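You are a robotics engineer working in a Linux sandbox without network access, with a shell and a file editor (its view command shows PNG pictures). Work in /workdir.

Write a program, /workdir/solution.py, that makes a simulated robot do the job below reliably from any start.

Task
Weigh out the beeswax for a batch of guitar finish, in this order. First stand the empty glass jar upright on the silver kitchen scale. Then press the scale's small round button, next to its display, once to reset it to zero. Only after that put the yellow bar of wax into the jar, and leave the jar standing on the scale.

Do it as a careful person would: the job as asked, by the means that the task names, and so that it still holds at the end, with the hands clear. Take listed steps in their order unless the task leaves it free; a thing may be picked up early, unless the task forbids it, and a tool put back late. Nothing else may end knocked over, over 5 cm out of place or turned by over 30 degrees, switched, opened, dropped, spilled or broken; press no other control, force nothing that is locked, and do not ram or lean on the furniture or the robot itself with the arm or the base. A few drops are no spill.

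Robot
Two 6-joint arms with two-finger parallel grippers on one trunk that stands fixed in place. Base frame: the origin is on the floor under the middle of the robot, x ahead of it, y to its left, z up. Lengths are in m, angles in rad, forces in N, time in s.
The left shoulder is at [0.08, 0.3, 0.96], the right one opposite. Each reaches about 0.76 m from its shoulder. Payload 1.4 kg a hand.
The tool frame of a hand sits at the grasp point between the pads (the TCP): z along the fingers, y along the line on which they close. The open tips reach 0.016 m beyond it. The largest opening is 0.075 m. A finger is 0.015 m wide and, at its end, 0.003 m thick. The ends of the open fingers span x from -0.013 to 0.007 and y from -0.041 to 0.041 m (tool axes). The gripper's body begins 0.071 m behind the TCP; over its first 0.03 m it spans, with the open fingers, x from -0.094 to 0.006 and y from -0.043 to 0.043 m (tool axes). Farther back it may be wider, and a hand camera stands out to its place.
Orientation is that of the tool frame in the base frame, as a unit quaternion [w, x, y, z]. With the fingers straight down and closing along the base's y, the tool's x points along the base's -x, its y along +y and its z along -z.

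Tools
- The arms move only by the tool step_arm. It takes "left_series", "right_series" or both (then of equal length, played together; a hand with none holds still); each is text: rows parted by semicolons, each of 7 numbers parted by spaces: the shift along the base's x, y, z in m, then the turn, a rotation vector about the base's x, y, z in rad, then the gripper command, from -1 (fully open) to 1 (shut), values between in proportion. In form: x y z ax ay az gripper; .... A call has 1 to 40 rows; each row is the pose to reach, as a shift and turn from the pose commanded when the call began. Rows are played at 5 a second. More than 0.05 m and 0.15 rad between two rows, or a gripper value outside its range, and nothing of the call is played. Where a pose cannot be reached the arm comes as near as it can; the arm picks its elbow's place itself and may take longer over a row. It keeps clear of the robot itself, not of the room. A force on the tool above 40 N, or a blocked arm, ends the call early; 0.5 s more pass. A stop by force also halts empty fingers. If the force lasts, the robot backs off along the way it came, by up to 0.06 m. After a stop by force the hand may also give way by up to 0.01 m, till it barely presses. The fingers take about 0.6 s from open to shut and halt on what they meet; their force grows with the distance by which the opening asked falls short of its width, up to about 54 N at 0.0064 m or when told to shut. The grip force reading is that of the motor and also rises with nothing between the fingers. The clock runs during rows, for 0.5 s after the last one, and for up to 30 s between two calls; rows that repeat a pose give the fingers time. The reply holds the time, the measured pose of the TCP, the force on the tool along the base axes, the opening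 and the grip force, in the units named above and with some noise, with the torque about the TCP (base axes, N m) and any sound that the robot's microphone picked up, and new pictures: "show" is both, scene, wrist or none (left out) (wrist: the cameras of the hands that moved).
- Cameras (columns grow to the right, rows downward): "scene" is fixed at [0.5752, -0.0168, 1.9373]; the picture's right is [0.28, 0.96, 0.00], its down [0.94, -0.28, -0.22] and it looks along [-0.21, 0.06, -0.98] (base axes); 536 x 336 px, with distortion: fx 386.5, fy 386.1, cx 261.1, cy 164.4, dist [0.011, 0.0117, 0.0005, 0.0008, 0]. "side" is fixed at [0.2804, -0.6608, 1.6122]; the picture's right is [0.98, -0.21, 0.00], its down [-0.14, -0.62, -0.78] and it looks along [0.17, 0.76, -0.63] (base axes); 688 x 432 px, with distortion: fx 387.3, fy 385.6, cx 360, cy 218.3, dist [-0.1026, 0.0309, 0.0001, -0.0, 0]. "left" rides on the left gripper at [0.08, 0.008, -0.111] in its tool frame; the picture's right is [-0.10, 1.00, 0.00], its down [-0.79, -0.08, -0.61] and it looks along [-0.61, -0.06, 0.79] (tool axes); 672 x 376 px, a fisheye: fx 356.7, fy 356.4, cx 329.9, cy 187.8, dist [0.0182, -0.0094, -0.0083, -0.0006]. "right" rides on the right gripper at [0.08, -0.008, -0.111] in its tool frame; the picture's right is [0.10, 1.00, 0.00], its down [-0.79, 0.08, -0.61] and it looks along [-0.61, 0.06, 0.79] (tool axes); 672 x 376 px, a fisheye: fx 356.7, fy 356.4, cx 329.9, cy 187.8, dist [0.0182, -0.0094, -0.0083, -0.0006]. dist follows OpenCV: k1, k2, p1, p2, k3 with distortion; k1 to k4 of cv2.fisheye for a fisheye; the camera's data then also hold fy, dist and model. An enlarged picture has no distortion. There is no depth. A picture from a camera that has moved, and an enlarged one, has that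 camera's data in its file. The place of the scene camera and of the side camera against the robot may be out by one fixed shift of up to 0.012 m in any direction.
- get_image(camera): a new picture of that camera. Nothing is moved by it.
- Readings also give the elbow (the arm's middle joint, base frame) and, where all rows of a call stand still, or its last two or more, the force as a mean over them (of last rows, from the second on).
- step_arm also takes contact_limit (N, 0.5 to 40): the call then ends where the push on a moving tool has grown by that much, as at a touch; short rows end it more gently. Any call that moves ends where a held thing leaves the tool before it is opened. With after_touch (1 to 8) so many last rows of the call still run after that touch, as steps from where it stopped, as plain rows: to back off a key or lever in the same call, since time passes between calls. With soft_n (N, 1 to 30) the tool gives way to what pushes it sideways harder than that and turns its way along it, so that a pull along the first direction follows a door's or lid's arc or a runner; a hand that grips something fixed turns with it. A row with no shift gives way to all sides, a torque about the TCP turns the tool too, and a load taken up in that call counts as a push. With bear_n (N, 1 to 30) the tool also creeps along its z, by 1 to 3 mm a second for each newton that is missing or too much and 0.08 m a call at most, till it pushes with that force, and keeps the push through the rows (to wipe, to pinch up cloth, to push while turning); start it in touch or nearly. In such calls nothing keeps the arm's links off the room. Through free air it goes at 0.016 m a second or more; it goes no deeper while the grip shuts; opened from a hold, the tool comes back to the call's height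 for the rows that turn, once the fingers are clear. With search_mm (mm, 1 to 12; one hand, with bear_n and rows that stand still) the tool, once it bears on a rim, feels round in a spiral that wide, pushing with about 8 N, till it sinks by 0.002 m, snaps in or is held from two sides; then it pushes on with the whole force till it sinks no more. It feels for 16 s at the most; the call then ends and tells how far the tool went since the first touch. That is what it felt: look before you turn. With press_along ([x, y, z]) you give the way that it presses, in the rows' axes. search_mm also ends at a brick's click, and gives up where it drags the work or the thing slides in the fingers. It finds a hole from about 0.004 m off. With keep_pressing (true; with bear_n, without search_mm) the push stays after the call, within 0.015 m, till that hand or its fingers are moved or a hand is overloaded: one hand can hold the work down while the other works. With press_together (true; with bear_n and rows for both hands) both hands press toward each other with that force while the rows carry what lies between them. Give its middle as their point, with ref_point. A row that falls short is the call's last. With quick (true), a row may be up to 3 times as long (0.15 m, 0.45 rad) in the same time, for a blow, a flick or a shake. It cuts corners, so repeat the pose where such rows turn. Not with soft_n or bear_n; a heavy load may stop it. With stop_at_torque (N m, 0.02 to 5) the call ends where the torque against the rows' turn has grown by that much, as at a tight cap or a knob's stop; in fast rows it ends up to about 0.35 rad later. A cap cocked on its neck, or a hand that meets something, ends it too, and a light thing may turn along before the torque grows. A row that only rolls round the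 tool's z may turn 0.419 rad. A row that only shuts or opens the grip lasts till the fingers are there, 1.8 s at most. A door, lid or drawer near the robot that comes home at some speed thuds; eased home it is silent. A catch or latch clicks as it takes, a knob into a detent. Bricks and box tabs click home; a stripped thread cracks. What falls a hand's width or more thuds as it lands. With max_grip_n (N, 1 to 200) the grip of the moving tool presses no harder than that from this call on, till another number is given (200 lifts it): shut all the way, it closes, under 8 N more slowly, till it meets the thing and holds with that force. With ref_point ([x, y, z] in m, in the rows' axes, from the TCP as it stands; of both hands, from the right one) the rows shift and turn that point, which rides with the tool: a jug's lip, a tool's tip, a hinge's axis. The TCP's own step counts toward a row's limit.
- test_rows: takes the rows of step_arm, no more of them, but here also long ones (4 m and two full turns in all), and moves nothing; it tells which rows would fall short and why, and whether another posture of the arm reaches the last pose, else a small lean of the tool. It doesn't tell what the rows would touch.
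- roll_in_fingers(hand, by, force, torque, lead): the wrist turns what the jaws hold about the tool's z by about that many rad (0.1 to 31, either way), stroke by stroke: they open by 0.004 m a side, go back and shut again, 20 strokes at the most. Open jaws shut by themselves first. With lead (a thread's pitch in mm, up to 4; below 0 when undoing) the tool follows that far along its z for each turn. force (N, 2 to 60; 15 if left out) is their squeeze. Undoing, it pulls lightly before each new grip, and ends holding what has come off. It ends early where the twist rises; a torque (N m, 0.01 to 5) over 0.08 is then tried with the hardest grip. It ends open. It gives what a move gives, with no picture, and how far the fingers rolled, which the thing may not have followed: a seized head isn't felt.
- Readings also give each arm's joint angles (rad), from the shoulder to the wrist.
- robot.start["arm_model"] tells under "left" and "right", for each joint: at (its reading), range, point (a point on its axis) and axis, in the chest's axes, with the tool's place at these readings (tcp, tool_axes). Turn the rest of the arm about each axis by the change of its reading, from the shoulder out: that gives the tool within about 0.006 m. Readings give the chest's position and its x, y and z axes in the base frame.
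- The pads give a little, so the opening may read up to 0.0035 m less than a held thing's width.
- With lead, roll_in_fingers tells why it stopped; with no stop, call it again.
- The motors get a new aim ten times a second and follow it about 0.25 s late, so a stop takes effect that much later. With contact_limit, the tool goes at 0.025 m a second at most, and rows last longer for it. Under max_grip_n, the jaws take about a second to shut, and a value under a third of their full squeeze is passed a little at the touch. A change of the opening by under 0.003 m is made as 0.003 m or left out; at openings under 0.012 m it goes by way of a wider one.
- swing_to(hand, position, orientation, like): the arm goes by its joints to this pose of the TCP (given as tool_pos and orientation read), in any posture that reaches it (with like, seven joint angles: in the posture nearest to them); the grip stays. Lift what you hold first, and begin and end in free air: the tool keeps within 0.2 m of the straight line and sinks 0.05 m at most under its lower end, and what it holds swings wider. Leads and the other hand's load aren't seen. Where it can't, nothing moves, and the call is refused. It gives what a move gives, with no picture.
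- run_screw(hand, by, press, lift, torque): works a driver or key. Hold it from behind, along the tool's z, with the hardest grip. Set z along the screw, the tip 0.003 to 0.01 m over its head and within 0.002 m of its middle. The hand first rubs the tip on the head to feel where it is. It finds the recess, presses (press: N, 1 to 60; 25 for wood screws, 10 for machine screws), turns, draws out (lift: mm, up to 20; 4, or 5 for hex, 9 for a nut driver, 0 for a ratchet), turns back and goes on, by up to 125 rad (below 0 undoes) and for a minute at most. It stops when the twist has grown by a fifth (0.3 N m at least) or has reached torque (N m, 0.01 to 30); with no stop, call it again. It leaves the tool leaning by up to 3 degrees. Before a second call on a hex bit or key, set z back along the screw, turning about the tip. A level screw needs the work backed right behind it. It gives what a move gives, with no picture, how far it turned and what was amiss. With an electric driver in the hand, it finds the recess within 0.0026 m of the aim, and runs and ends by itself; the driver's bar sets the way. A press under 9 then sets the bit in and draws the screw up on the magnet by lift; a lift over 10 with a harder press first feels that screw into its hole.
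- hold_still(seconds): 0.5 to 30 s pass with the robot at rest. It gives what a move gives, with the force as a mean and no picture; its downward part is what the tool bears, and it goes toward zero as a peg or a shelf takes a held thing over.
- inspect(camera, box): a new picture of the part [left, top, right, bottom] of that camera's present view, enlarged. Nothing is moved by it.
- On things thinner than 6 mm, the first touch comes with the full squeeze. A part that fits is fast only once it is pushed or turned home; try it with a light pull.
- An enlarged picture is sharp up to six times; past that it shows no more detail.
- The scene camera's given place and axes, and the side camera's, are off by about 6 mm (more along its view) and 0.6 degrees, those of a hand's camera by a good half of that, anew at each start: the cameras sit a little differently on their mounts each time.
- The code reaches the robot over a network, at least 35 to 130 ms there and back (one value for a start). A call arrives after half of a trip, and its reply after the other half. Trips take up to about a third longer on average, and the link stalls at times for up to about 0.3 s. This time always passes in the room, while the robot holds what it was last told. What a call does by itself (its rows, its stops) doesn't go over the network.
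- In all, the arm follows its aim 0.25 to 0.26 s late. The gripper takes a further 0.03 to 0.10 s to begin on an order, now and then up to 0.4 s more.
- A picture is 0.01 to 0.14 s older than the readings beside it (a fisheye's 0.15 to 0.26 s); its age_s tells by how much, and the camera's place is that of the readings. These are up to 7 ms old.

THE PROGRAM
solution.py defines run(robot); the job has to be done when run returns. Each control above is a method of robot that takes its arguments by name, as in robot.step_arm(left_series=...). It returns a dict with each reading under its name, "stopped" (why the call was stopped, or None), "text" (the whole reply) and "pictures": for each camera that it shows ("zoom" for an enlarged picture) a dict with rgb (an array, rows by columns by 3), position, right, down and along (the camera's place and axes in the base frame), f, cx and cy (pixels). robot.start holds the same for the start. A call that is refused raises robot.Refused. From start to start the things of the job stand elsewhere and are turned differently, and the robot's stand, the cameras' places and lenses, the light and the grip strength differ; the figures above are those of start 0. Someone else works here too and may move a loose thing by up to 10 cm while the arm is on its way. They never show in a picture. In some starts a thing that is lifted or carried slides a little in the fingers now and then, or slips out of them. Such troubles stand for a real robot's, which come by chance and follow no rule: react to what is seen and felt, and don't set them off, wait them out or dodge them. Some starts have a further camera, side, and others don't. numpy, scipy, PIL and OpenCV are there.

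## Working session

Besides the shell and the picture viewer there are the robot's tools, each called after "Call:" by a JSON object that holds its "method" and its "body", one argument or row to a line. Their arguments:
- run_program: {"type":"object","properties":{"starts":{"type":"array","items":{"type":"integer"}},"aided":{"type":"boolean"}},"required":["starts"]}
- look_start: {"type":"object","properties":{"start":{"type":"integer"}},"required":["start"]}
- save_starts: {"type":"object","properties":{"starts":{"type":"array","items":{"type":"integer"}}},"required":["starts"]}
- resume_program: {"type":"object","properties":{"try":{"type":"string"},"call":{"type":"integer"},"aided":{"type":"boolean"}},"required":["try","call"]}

Start 0 reads:
clock: 0.0
left_tool_pos: [0.3059, 0.2998, 0.8852]
left_orientation: [0.002, 0.006, 1.0, 0.004]
left_wrist_force: [0.6, 0.0, 0.2]
left_ft_torque: [0.0, 0.03, -0.01]
left_grip_width: 0.075
left_finger_force: 0.0
left_joint angles: [0.007, 0.136, 0.0, 2.065, 0.937, 1.58, -0.005]
left_elbow: [0.116, 0.3, 1.2219]
right_tool_pos: [0.3059, -0.2981, 0.8842]
right_orientation: [0.001, -0.004, 1.0, 0.003]
right_wrist_force: [0.2, 0.5, -0.2]
right_ft_torque: [-0.01, 0.0, 0.0]
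right_grip_width: 0.075
right_finger_force: 0.1
right_joint angles: [0.005, 0.138, 0.0, 2.066, 0.934, 1.566, -0.003]
right_elbow: [0.116, -0.3, 1.221]
chest position: [0.0002, -0.0, 0.96]
chest axes: [[1.0, 0.0, 0.0], [0.0, 1.0, 0.0], [0.0, 0.0, 1.0]]
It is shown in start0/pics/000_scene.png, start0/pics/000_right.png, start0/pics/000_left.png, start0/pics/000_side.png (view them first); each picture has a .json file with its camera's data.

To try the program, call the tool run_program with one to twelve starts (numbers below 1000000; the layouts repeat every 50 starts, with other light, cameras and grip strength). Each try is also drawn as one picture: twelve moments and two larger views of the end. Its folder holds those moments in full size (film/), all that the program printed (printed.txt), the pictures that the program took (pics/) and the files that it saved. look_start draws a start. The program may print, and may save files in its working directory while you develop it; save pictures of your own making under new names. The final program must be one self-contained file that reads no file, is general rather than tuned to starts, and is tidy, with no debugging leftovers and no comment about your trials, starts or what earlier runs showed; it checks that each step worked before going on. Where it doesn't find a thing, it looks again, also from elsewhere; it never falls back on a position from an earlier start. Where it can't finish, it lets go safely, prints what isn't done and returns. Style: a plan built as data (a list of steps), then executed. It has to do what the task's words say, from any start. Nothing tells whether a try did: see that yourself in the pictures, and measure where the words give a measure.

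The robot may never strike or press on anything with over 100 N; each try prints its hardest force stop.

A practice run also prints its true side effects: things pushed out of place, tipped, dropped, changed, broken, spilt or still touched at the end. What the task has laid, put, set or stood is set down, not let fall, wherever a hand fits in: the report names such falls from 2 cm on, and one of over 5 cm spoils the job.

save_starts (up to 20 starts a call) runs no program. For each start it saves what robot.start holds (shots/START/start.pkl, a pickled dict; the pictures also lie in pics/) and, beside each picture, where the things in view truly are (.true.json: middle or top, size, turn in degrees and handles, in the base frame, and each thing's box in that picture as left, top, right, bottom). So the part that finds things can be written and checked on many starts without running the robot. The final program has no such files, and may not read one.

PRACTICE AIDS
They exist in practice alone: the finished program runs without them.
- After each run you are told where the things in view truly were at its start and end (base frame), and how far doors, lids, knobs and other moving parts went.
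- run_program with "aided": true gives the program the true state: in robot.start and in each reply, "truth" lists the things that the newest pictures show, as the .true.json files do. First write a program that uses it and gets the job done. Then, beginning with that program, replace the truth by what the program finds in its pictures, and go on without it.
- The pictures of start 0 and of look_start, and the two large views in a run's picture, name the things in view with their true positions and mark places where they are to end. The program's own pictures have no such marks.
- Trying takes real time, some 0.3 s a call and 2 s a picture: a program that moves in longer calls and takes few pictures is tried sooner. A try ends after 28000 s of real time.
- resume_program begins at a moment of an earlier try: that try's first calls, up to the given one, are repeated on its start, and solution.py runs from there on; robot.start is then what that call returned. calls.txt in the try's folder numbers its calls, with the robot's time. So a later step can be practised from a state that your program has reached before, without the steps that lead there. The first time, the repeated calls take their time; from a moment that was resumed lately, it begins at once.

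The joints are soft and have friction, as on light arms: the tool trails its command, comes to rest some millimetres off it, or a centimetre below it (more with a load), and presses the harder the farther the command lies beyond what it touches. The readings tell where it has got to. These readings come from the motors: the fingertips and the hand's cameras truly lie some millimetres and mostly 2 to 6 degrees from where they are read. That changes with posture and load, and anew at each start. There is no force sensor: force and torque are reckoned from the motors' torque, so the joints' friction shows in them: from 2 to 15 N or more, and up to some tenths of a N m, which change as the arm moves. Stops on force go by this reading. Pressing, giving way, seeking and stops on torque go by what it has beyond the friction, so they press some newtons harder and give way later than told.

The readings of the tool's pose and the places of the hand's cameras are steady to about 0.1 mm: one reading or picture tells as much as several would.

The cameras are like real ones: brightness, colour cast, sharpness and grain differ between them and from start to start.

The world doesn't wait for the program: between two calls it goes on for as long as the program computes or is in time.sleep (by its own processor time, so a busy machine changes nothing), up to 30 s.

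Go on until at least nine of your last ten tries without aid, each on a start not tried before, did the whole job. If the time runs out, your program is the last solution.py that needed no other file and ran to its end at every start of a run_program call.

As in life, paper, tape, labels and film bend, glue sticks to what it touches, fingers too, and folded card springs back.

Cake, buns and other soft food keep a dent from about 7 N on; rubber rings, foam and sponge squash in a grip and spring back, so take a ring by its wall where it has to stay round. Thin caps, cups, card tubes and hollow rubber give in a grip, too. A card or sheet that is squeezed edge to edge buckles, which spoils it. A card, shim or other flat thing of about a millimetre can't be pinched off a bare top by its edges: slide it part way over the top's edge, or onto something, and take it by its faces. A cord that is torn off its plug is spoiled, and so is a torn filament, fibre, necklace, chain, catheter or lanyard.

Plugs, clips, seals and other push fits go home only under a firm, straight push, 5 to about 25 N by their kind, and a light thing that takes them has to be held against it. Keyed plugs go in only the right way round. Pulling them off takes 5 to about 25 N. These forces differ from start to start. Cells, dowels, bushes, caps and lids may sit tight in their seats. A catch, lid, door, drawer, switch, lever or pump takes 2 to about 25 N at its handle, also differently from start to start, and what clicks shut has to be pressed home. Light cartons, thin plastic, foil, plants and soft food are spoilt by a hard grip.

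```bash
cd /workdir; ls -laR . | head -50; cat start0/pics/*.json; nproc; python3 -c "import cv2, scipy, numpy; print(cv2.__version__, scipy.__version__, numpy.__version__)"; pip list 2>/dev/null
```

```text
.:
total 16
drwxr-xr-x  4 agent agent 4096 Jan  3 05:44 .
drwxr-xr-x 22 root  root  4096 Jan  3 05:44 ..
drwxr-xr-x  2 agent agent 4096 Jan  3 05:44 pics
drwxr-xr-x  3 agent agent 4096 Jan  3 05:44 start0

./pics:
total 8
drwxr-xr-x 2 agent agent 4096 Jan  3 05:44 .
drwxr-xr-x 4 agent agent 4096 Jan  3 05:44 ..

./start0:
total 12
drwxr-xr-x 3 agent agent 4096 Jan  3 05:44 .
drwxr-xr-x 4 agent agent 4096 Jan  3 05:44 ..
drwxr-xr-x 2 agent agent 4096 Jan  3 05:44 pics

./start0/pics:
total 1288
drwxr-xr-x 2 agent agent   4096 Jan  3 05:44 .
drwxr-xr-x 3 agent agent   4096 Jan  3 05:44 ..
-rw-r--r-- 1 agent agent    275 Jan  1  1970 000_left.json
-rw-r--r-- 1 agent agent 263143 Jan  1  1970 000_left.png
-rw-r--r-- 1 agent agent    273 Jan  1  1970 000_right.json
-rw-r--r-- 1 agent agent 324548 Jan  1  1970 000_right.png
-rw-r--r-- 1 agent agent    273 Jan  1  1970 000_scene.json
-rw-r--r-- 1 agent agent 265754 Jan  1  1970 000_scene.png
-rw-r--r-- 1 agent agent    275 Jan  1  1970 000_side.json
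-rw-r--r-- 1 agent agent 432923 Jan  1  1970 000_side.png
{"position": [0.225, 0.3074, 0.9971], "right": [0.1097, 0.9939, 0.0093], "down": [0.7832, -0.0922, 0.6149], "along": [0.612, -0.0601, -0.7885], "f": 356.7, "cx": 329.9, "cy": 187.8, "fy": 356.4, "dist": [0.0182, -0.0094, -0.0083, -0.0006], "model": "fisheye", "age_s": 0.198}{"position": [0.2251, -0.308, 0.994], "right": [-0.105, 0.9945, 0.0056], "down": [0.7841, 0.0793, 0.6155], "along": [0.6118, 0.0691, -0.788], "f": 356.7, "cx": 329.9, "cy": 187.8, "fy": 356.4, "dist": [0.0182, -0.0094, -0.0083, -0.0006], "model": "fisheye", "age_s": 0.192}{"position": [0.5752, -0.0168, 1.9373], "right": [0.2831, 0.9591, 0.0], "down": [0.9363, -0.2764, -0.2165], "along": [-0.2076, 0.0613, -0.9763], "f": 386.5, "cx": 261.1, "cy": 164.4, "fy": 386.1, "dist": [0.011, 0.0117, 0.0005, 0.0008, 0], "model": "radial", "age_s": 0.04}{"position": [0.2804, -0.6608, 1.6122], "right": [0.9767, -0.2146, 0.0], "down": [-0.1354, -0.6162, -0.7758], "along": [0.1665, 0.7578, -0.6309], "f": 387.3, "cx": 360.0, "cy": 218.3, "fy": 385.6, "dist": [-0.1026, 0.0309, 0.0001, -0.0, 0], "model": "radial", "age_s": 0.042}2
4.12.0 1.16.1 2.3.5
```

View /workdir/start0/pics/000_scene.png

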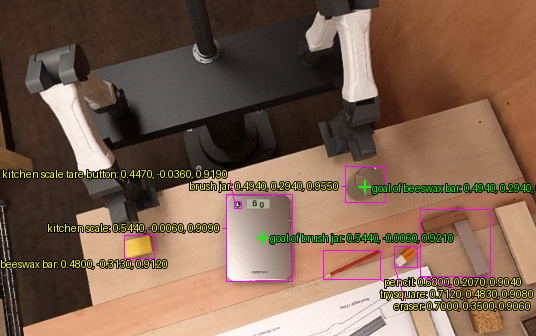

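View /workdir/start0/pics/000_side.png

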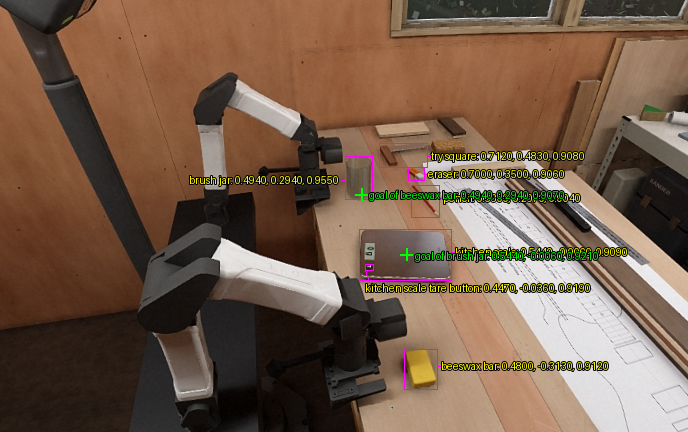

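View /workdir/start0/pics/000_left.png

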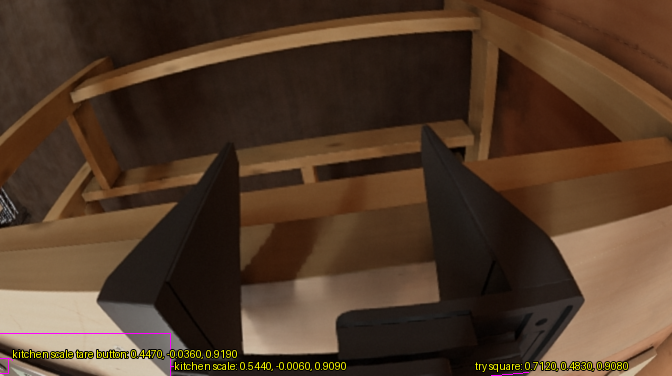

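View /workdir/start0/pics/000_right.png

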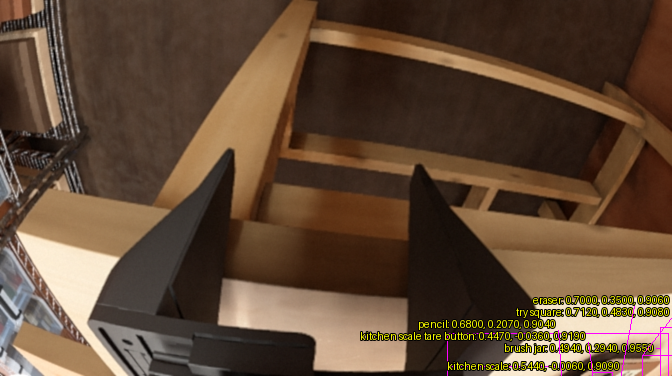

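Call:
{"method": "save_starts", "body": {
  "starts": [0,1,2,3,4,5,6,7,8,9,10,11,12,13,14,15,16,17,18,19]
}}

```text
shots/0: start.pkl, pics/000_scene.true.json, pics/000_right.true.json, pics/000_left.true.json, pics/000_side.true.json
shots/1: start.pkl, pics/000_scene.true.json, pics/000_right.true.json, pics/000_left.true.json, pics/000_side.true.json
shots/2: start.pkl, pics/000_scene.true.json, pics/000_right.true.json, pics/000_left.true.json, pics/000_side.true.json
shots/3: start.pkl, pics/000_scene.true.json, pics/000_right.true.json, pics/000_left.true.json, pics/000_side.true.json
shots/4: start.pkl, pics/000_scene.true.json, pics/000_right.true.json, pics/000_left.true.json, pics/000_side.true.json
shots/5: start.pkl, pics/000_scene.true.json, pics/000_right.true.json, pics/000_left.true.json, pics/000_side.true.json
shots/6: start.pkl, pics/000_scene.true.json, pics/000_right.true.json, pics/000_left.true.json, pics/000_side.true.json
shots/7: start.pkl, pics/000_scene.true.json, pics/000_right.true.json, pics/000_left.true.json, pics/000_side.true.json
shots/8: start.pkl, pics/000_scene.true.json, pics/000_right.true.json, pics/000_left.true.json, pics/000_side.true.json
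shots/9: start.pkl, pics/000_scene.true.json, pics/000_right.true.json, pics/000_left.true.json, pics/000_side.true.json
shots/10: start.pkl, pics/000_scene.true.json, pics/000_right.true.json, pics/000_left.true.json, pics/000_side.true.json
shots/11: start.pkl, pics/000_scene.true.json, pics/000_right.true.json, pics/000_left.true.json, pics/000_side.true.json
shots/12: start.pkl, pics/000_scene.true.json, pics/000_right.true.json, pics/000_left.true.json, pics/000_side.true.json
shots/13: start.pkl, pics/000_scene.true.json, pics/000_right.true.json, pics/000_left.true.json, pics/000_side.true.json
shots/14: start.pkl, pics/000_scene.true.json, pics/000_right.true.json, pics/000_left.true.json, pics/000_side.true.json
shots/15: start.pkl, pics/000_scene.true.json, pics/000_right.true.json, pics/000_left.true.json, pics/000_side.true.json
shots/16: start.pkl, pics/000_scene.true.json, pics/000_right.true.json, pics/000_left.true.json, pics/000_side.true.json
shots/17: start.pkl, pics/000_scene.true.json, pics/000_right.true.json, pics/000_left.true.json, pics/000_side.true.json
shots/18: start.pkl, pics/000_scene.true.json, pics/000_right.true.json, pics/000_left.true.json, pics/000_side.true.json
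shots/19: start.pkl, pics/000_scene.true.json, pics/000_right.true.json, pics/000_left.true.json, pics/000_side.true.json
```

```bash
cd /workdir; ls -R shots/0; cat shots/0/pics/000_scene.true.json; echo; cat shots/0/pics/000_side.true.json; echo; python3 -c "
import pickle
s=pickle.load(open('shots/0/start.pkl','rb'))
for k,v in s.items():
    if k=='pictures':
        for c,p in v.items(): print(c,{a:(b if a!='rgb' else b.shape) for a,b in p.items()})
    else: print(k,':',v)
"
```

```text
shots/0:
pics
start.pkl

shots/0/pics:
000_left.json
000_left.png
000_left.true.json
000_right.json
000_right.png
000_right.true.json
000_scene.json
000_scene.png
000_scene.true.json
000_side.json
000_side.png
000_side.true.json
{"time_s": 0.0, "things": [{"name": "brush jar", "centre": [0.494, 0.294, 0.955], "size": [0.076, 0.076, 0.11], "yaw": 92.0, "tilt": 0, "foot_top_z": [0.9, 1.01], "box": [345, 166, 385, 202]}, {"name": "kitchen scale", "centre": [0.544, -0.006, 0.909], "size": [0.17, 0.22, 0.018], "yaw": -105.0, "tilt": 0, "foot_top_z": [0.9, 0.918], "box": [226, 194, 292, 281]}, {"name": "kitchen scale tare button", "centre": [0.447, -0.036, 0.919], "handles": [[0.447, -0.036, 0.921]], "moves": "slides", "axis": [0.0, 0.0, -1.0], "now": -0.0, "shut_open": [0.0, 0.002], "box": [234, 201, 241, 208]}, {"name": "beeswax bar", "centre": [0.48, -0.313, 0.912], "size": [0.07, 0.045, 0.025], "yaw": -92.0, "tilt": 0, "foot_top_z": [0.9, 0.925], "box": [124, 235, 154, 258]}, {"name": "pencil", "centre": [0.68, 0.207, 0.904], "size": [0.166, 0.008, 0.007], "yaw": -82.0, "tilt": 0, "foot_top_z": [0.9, 0.907], "box": [323, 250, 380, 279]}, {"name": "try square", "centre": [0.712, 0.483, 0.908], "size": [0.12, 0.17, 0.016], "yaw": -88.0, "tilt": 0, "foot_top_z": [0.9, 0.916], "box": [420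, 209, 490, 276]}, {"name": "eraser", "centre": [0.7, 0.35, 0.906], "size": [0.062, 0.022, 0.012], "yaw": -70.0, "tilt": 0, "foot_top_z": [0.9, 0.912], "box": [394, 246, 417, 267]}]}
{"time_s": 0.0, "things": [{"name": "brush jar", "centre": [0.494, 0.294, 0.955], "size": [0.076, 0.076, 0.11], "yaw": 92.0, "tilt": 0, "foot_top_z": [0.9, 1.01], "box": [345, 156, 372, 199]}, {"name": "kitchen scale", "centre": [0.544, -0.006, 0.909], "size": [0.17, 0.22, 0.018], "yaw": -105.0, "tilt": 0, "foot_top_z": [0.9, 0.918], "box": [359, 229, 451, 280]}, {"name": "kitchen scale tare button", "centre": [0.447, -0.036, 0.919], "handles": [[0.447, -0.036, 0.921]], "moves": "slides", "axis": [0.0, 0.0, -1.0], "now": -0.0, "shut_open": [0.0, 0.002], "box": [365, 264, 373, 270]}, {"name": "beeswax bar", "centre": [0.48, -0.313, 0.912], "size": [0.07, 0.045, 0.025], "yaw": -92.0, "tilt": 0, "foot_top_z": [0.9, 0.925], "box": [404, 349, 437, 389]}, {"name": "pencil", "centre": [0.68, 0.207, 0.904], "size": [0.166, 0.008, 0.007], "yaw": -82.0, "tilt": 0, "foot_top_z": [0.9, 0.907], "box": [411, 185, 439, 217]}, {"name": "try square", "centre": [0.712, 0.483, 0.908], "size": [0.12, 0.17, 0.016], "yaw": -88.0, "tilt": 0, "foot_top_z": [0.9, 0.916], "box": [379, 143, 427, 167]}, {"name": "eraser", "centre": [0.7, 0.35, 0.906], "size": [0.062, 0.022, 0.012], "yaw": -70.0, "tilt": 0, "foot_top_z": [0.9, 0.912], "box": [408, 167, 424, 180]}]}
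stopped : None
text : clock: 0.0
left_tool_pos: [0.3059, 0.2998, 0.8852]
left_orientation: [0.002, 0.006, 1.0, 0.004]
left_wrist_force: [0.6, 0.0, 0.2]
left_ft_torque: [0.0, 0.03, -0.01]
left_grip_width: 0.075
left_finger_force: 0.0
left_joint angles: [0.007, 0.136, 0.0, 2.065, 0.937, 1.58, -0.005]
left_elbow: [0.116, 0.3, 1.2219]
right_tool_pos: [0.3059, -0.2981, 0.8842]
right_orientation: [0.001, -0.004, 1.0, 0.003]
right_wrist_force: [0.2, 0.5, -0.2]
right_ft_torque: [-0.01, 0.0, 0.0]
right_grip_width: 0.075
right_finger_force: 0.1
right_joint angles: [0.005, 0.138, 0.0, 2.066, 0.934, 1.566, -0.003]
right_elbow: [0.116, -0.3, 1.221]
chest position: [0.0002, -0.0, 0.96]
chest axes: [[1.0, 0.0, 0.0], [0.0, 1.0, 0.0], [0.0, 0.0, 1.0]]
clock : 0.0
left_tool_pos : [0.3059, 0.2998, 0.8852]
left_orientation : [0.002, 0.006, 1.0, 0.004]
left_wrist_force : [0.6, 0.0, 0.2]
left_ft_torque : [0.0, 0.03, -0.01]
left_grip_width : 0.075
left_finger_force : 0.0
left_joint angles : [0.007, 0.136, 0.0, 2.065, 0.937, 1.58, -0.005]
left_elbow : [0.116, 0.3, 1.2219]
right_tool_pos : [0.3059, -0.2981, 0.8842]
right_orientation : [0.001, -0.004, 1.0, 0.003]
right_wrist_force : [0.2, 0.5, -0.2]
right_ft_torque : [-0.01, 0.0, 0.0]
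right_grip_width : 0.075
right_finger_force : 0.1
right_joint angles : [0.005, 0.138, 0.0, 2.066, 0.934, 1.566, -0.003]
right_elbow : [0.116, -0.3, 1.221]
chest position : [0.0002, -0.0, 0.96]
chest axes : [[1.0, 0.0, 0.0], [0.0, 1.0, 0.0], [0.0, 0.0, 1.0]]
scene {'position': array([ 0.5752, -0.0168,  1.9373]), 'right': array([0.2831, 0.9591, 0.    ]), 'down': array([ 0.9363, -0.2764, -0.2165]), 'along': array([-0.2076,  0.0613, -0.9763]), 'f': 386.5, 'cx': 261.1, 'cy': 164.4, 'fy': 386.1, 'dist': array([0.011 , 0.0117, 0.0005, 0.0008, 0.    ]), 'model': 'radial', 'age_s': 0.04, 'rgb': (336, 536, 3)}
right {'position': array([ 0.2251, -0.308 ,  0.994 ]), 'right': array([-0.105 ,  0.9945,  0.0056]), 'down': array([0.7841, 0.0793, 0.6155]), 'along': array([ 0.6118,  0.0691, -0.788 ]), 'f': 356.7, 'cx': 329.9, 'cy': 187.8, 'fy': 356.4, 'dist': array([ 0.0182, -0.0094, -0.0083, -0.0006]), 'model': 'fisheye', 'age_s': 0.192, 'rgb': (376, 672, 3)}
left {'position': array([0.225 , 0.3074, 0.9971]), 'right': array([0.1097, 0.9939, 0.0093]), 'down': array([ 0.7832, -0.0922,  0.6149]), 'along': array([ 0.612 , -0.0601, -0.7885]), 'f': 356.7, 'cx': 329.9, 'cy': 187.8, 'fy': 356.4, 'dist': array([ 0.0182, -0.0094, -0.0083, -0.0006]), 'model': 'fisheye', 'age_s': 0.198, 'rgb': (376, 672, 3)}
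side {'position': array([ 0.2804, -0.6608,  1.6122]), 'right': array([ 0.9767, -0.2146,  0.    ]), 'down': array([-0.1354, -0.6162, -0.7758]), 'along': array([ 0.1665,  0.7578, -0.6309]), 'f': 387.3, 'cx': 360.0, 'cy': 218.3, 'fy': 385.6, 'dist': array([-1.026e-01,  3.090e-02,  1.000e-04, -0.000e+00,  0.000e+00]), 'model': 'radial', 'age_s': 0.042, 'rgb': (432, 688, 3)}
arm_model : {'left': {'at': [0.00716, 0.13666, 0.0, 2.06455, 0.93724, 1.57917, -0.00454], 'range': [[-2.58309, 3.01942], [-1.53589, 2.05949], [0.0, 0.0], [0.03491, 3.05433], [-1.53589, 1.53589], [0.03491, 3.10669], [-2.05949, 2.05949]], 'point': [[0.06, 0.3, -0.0409], [0.08, 0.2998, 0.0], [0.08, 0.2998, 0.0], [0.116, 0.2996, 0.2615], [0.3492, 0.2979, 0.1656], [0.389, 0.2976, 0.0917], [0.3496, 0.2982, 0.0563]], 'axis': [[0.0, 0.0, -1.0], [0.0072, 1.0, 0.0], [0.0, 0.0, 0.0], [0.0072, 1.0, 0.0], [0.0072, 1.0, 0.0], [1.0, -0.0072, 0.003], [-0.0031, -0.0084, 1.0]], 'slides': [False, False, False, False, False, False, False], 'tcp': [0.306, 0.2998, -0.0749], 'tool_axes': [[-0.9999, 0.0117, -0.003], [0.0117, 0.9999, 0.0085], [0.0031, 0.0084, -1.0]]}, 'right': {'at': [0.00489, 0.13806, 0.0, 2.06717, 0.93393, 1.56521, -0.00332], 'range': [[-2.58309, 3.01942], [-1.53589, 2.05949], [0.0, 0.0], [0.03491, 3.05433], [-1.53589, 1.53589], [0.03491, 3.10669], [-2.05949, 2.05949]], 'point': [[0.06, -0.3, -0.0409], [0.08, -0.2999, 0.0], [0.08, -0.2999, 0.0], [0.1163, -0.2997, 0.2615], [0.3492, -0.2986, 0.1646], [0.3889, -0.2984, 0.0907], [0.3495, -0.2984, 0.0553]], 'axis': [[0.0, 0.0, 1.0], [-0.0049, 1.0, 0.0], [0.0, 0.0, 0.0], [-0.0049, 1.0, 0.0], [-0.0049, 1.0, 0.0], [-1.0, -0.0049, -0.0023], [0.0023, 0.0055, -1.0]], 'slides': [False, False, False, False, False, False, False], 'tcp': [0.3058, -0.298, -0.0758], 'tool_axes':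 [[-1.0, -0.0082, -0.0023], [-0.0082, 1.0, 0.0055], [0.0023, 0.0055, -1.0]]}}
```

Call:
{"method": "save_starts", "body": {
  "starts": [20,21,22,23,24,25,26,27,28,29]
}}

```text
shots/20: start.pkl, pics/000_scene.true.json, pics/000_right.true.json, pics/000_left.true.json, pics/000_side.true.json
shots/21: start.pkl, pics/000_scene.true.json, pics/000_right.true.json, pics/000_left.true.json, pics/000_side.true.json
shots/22: start.pkl, pics/000_scene.true.json, pics/000_right.true.json, pics/000_left.true.json, pics/000_side.true.json
shots/23: start.pkl, pics/000_scene.true.json, pics/000_right.true.json, pics/000_left.true.json, pics/000_side.true.json
shots/24: start.pkl, pics/000_scene.true.json, pics/000_right.true.json, pics/000_left.true.json, pics/000_side.true.json
shots/25: start.pkl, pics/000_scene.true.json, pics/000_right.true.json, pics/000_left.true.json, pics/000_side.true.json
shots/26: start.pkl, pics/000_scene.true.json, pics/000_right.true.json, pics/000_left.true.json, pics/000_side.true.json
shots/27: start.pkl, pics/000_scene.true.json, pics/000_right.true.json, pics/000_left.true.json, pics/000_side.true.json
shots/28: start.pkl, pics/000_scene.true.json, pics/000_right.true.json, pics/000_left.true.json, pics/000_side.true.json
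shots/29: start.pkl, pics/000_scene.true.json, pics/000_right.true.json, pics/000_left.true.json, pics/000_side.true.json
```

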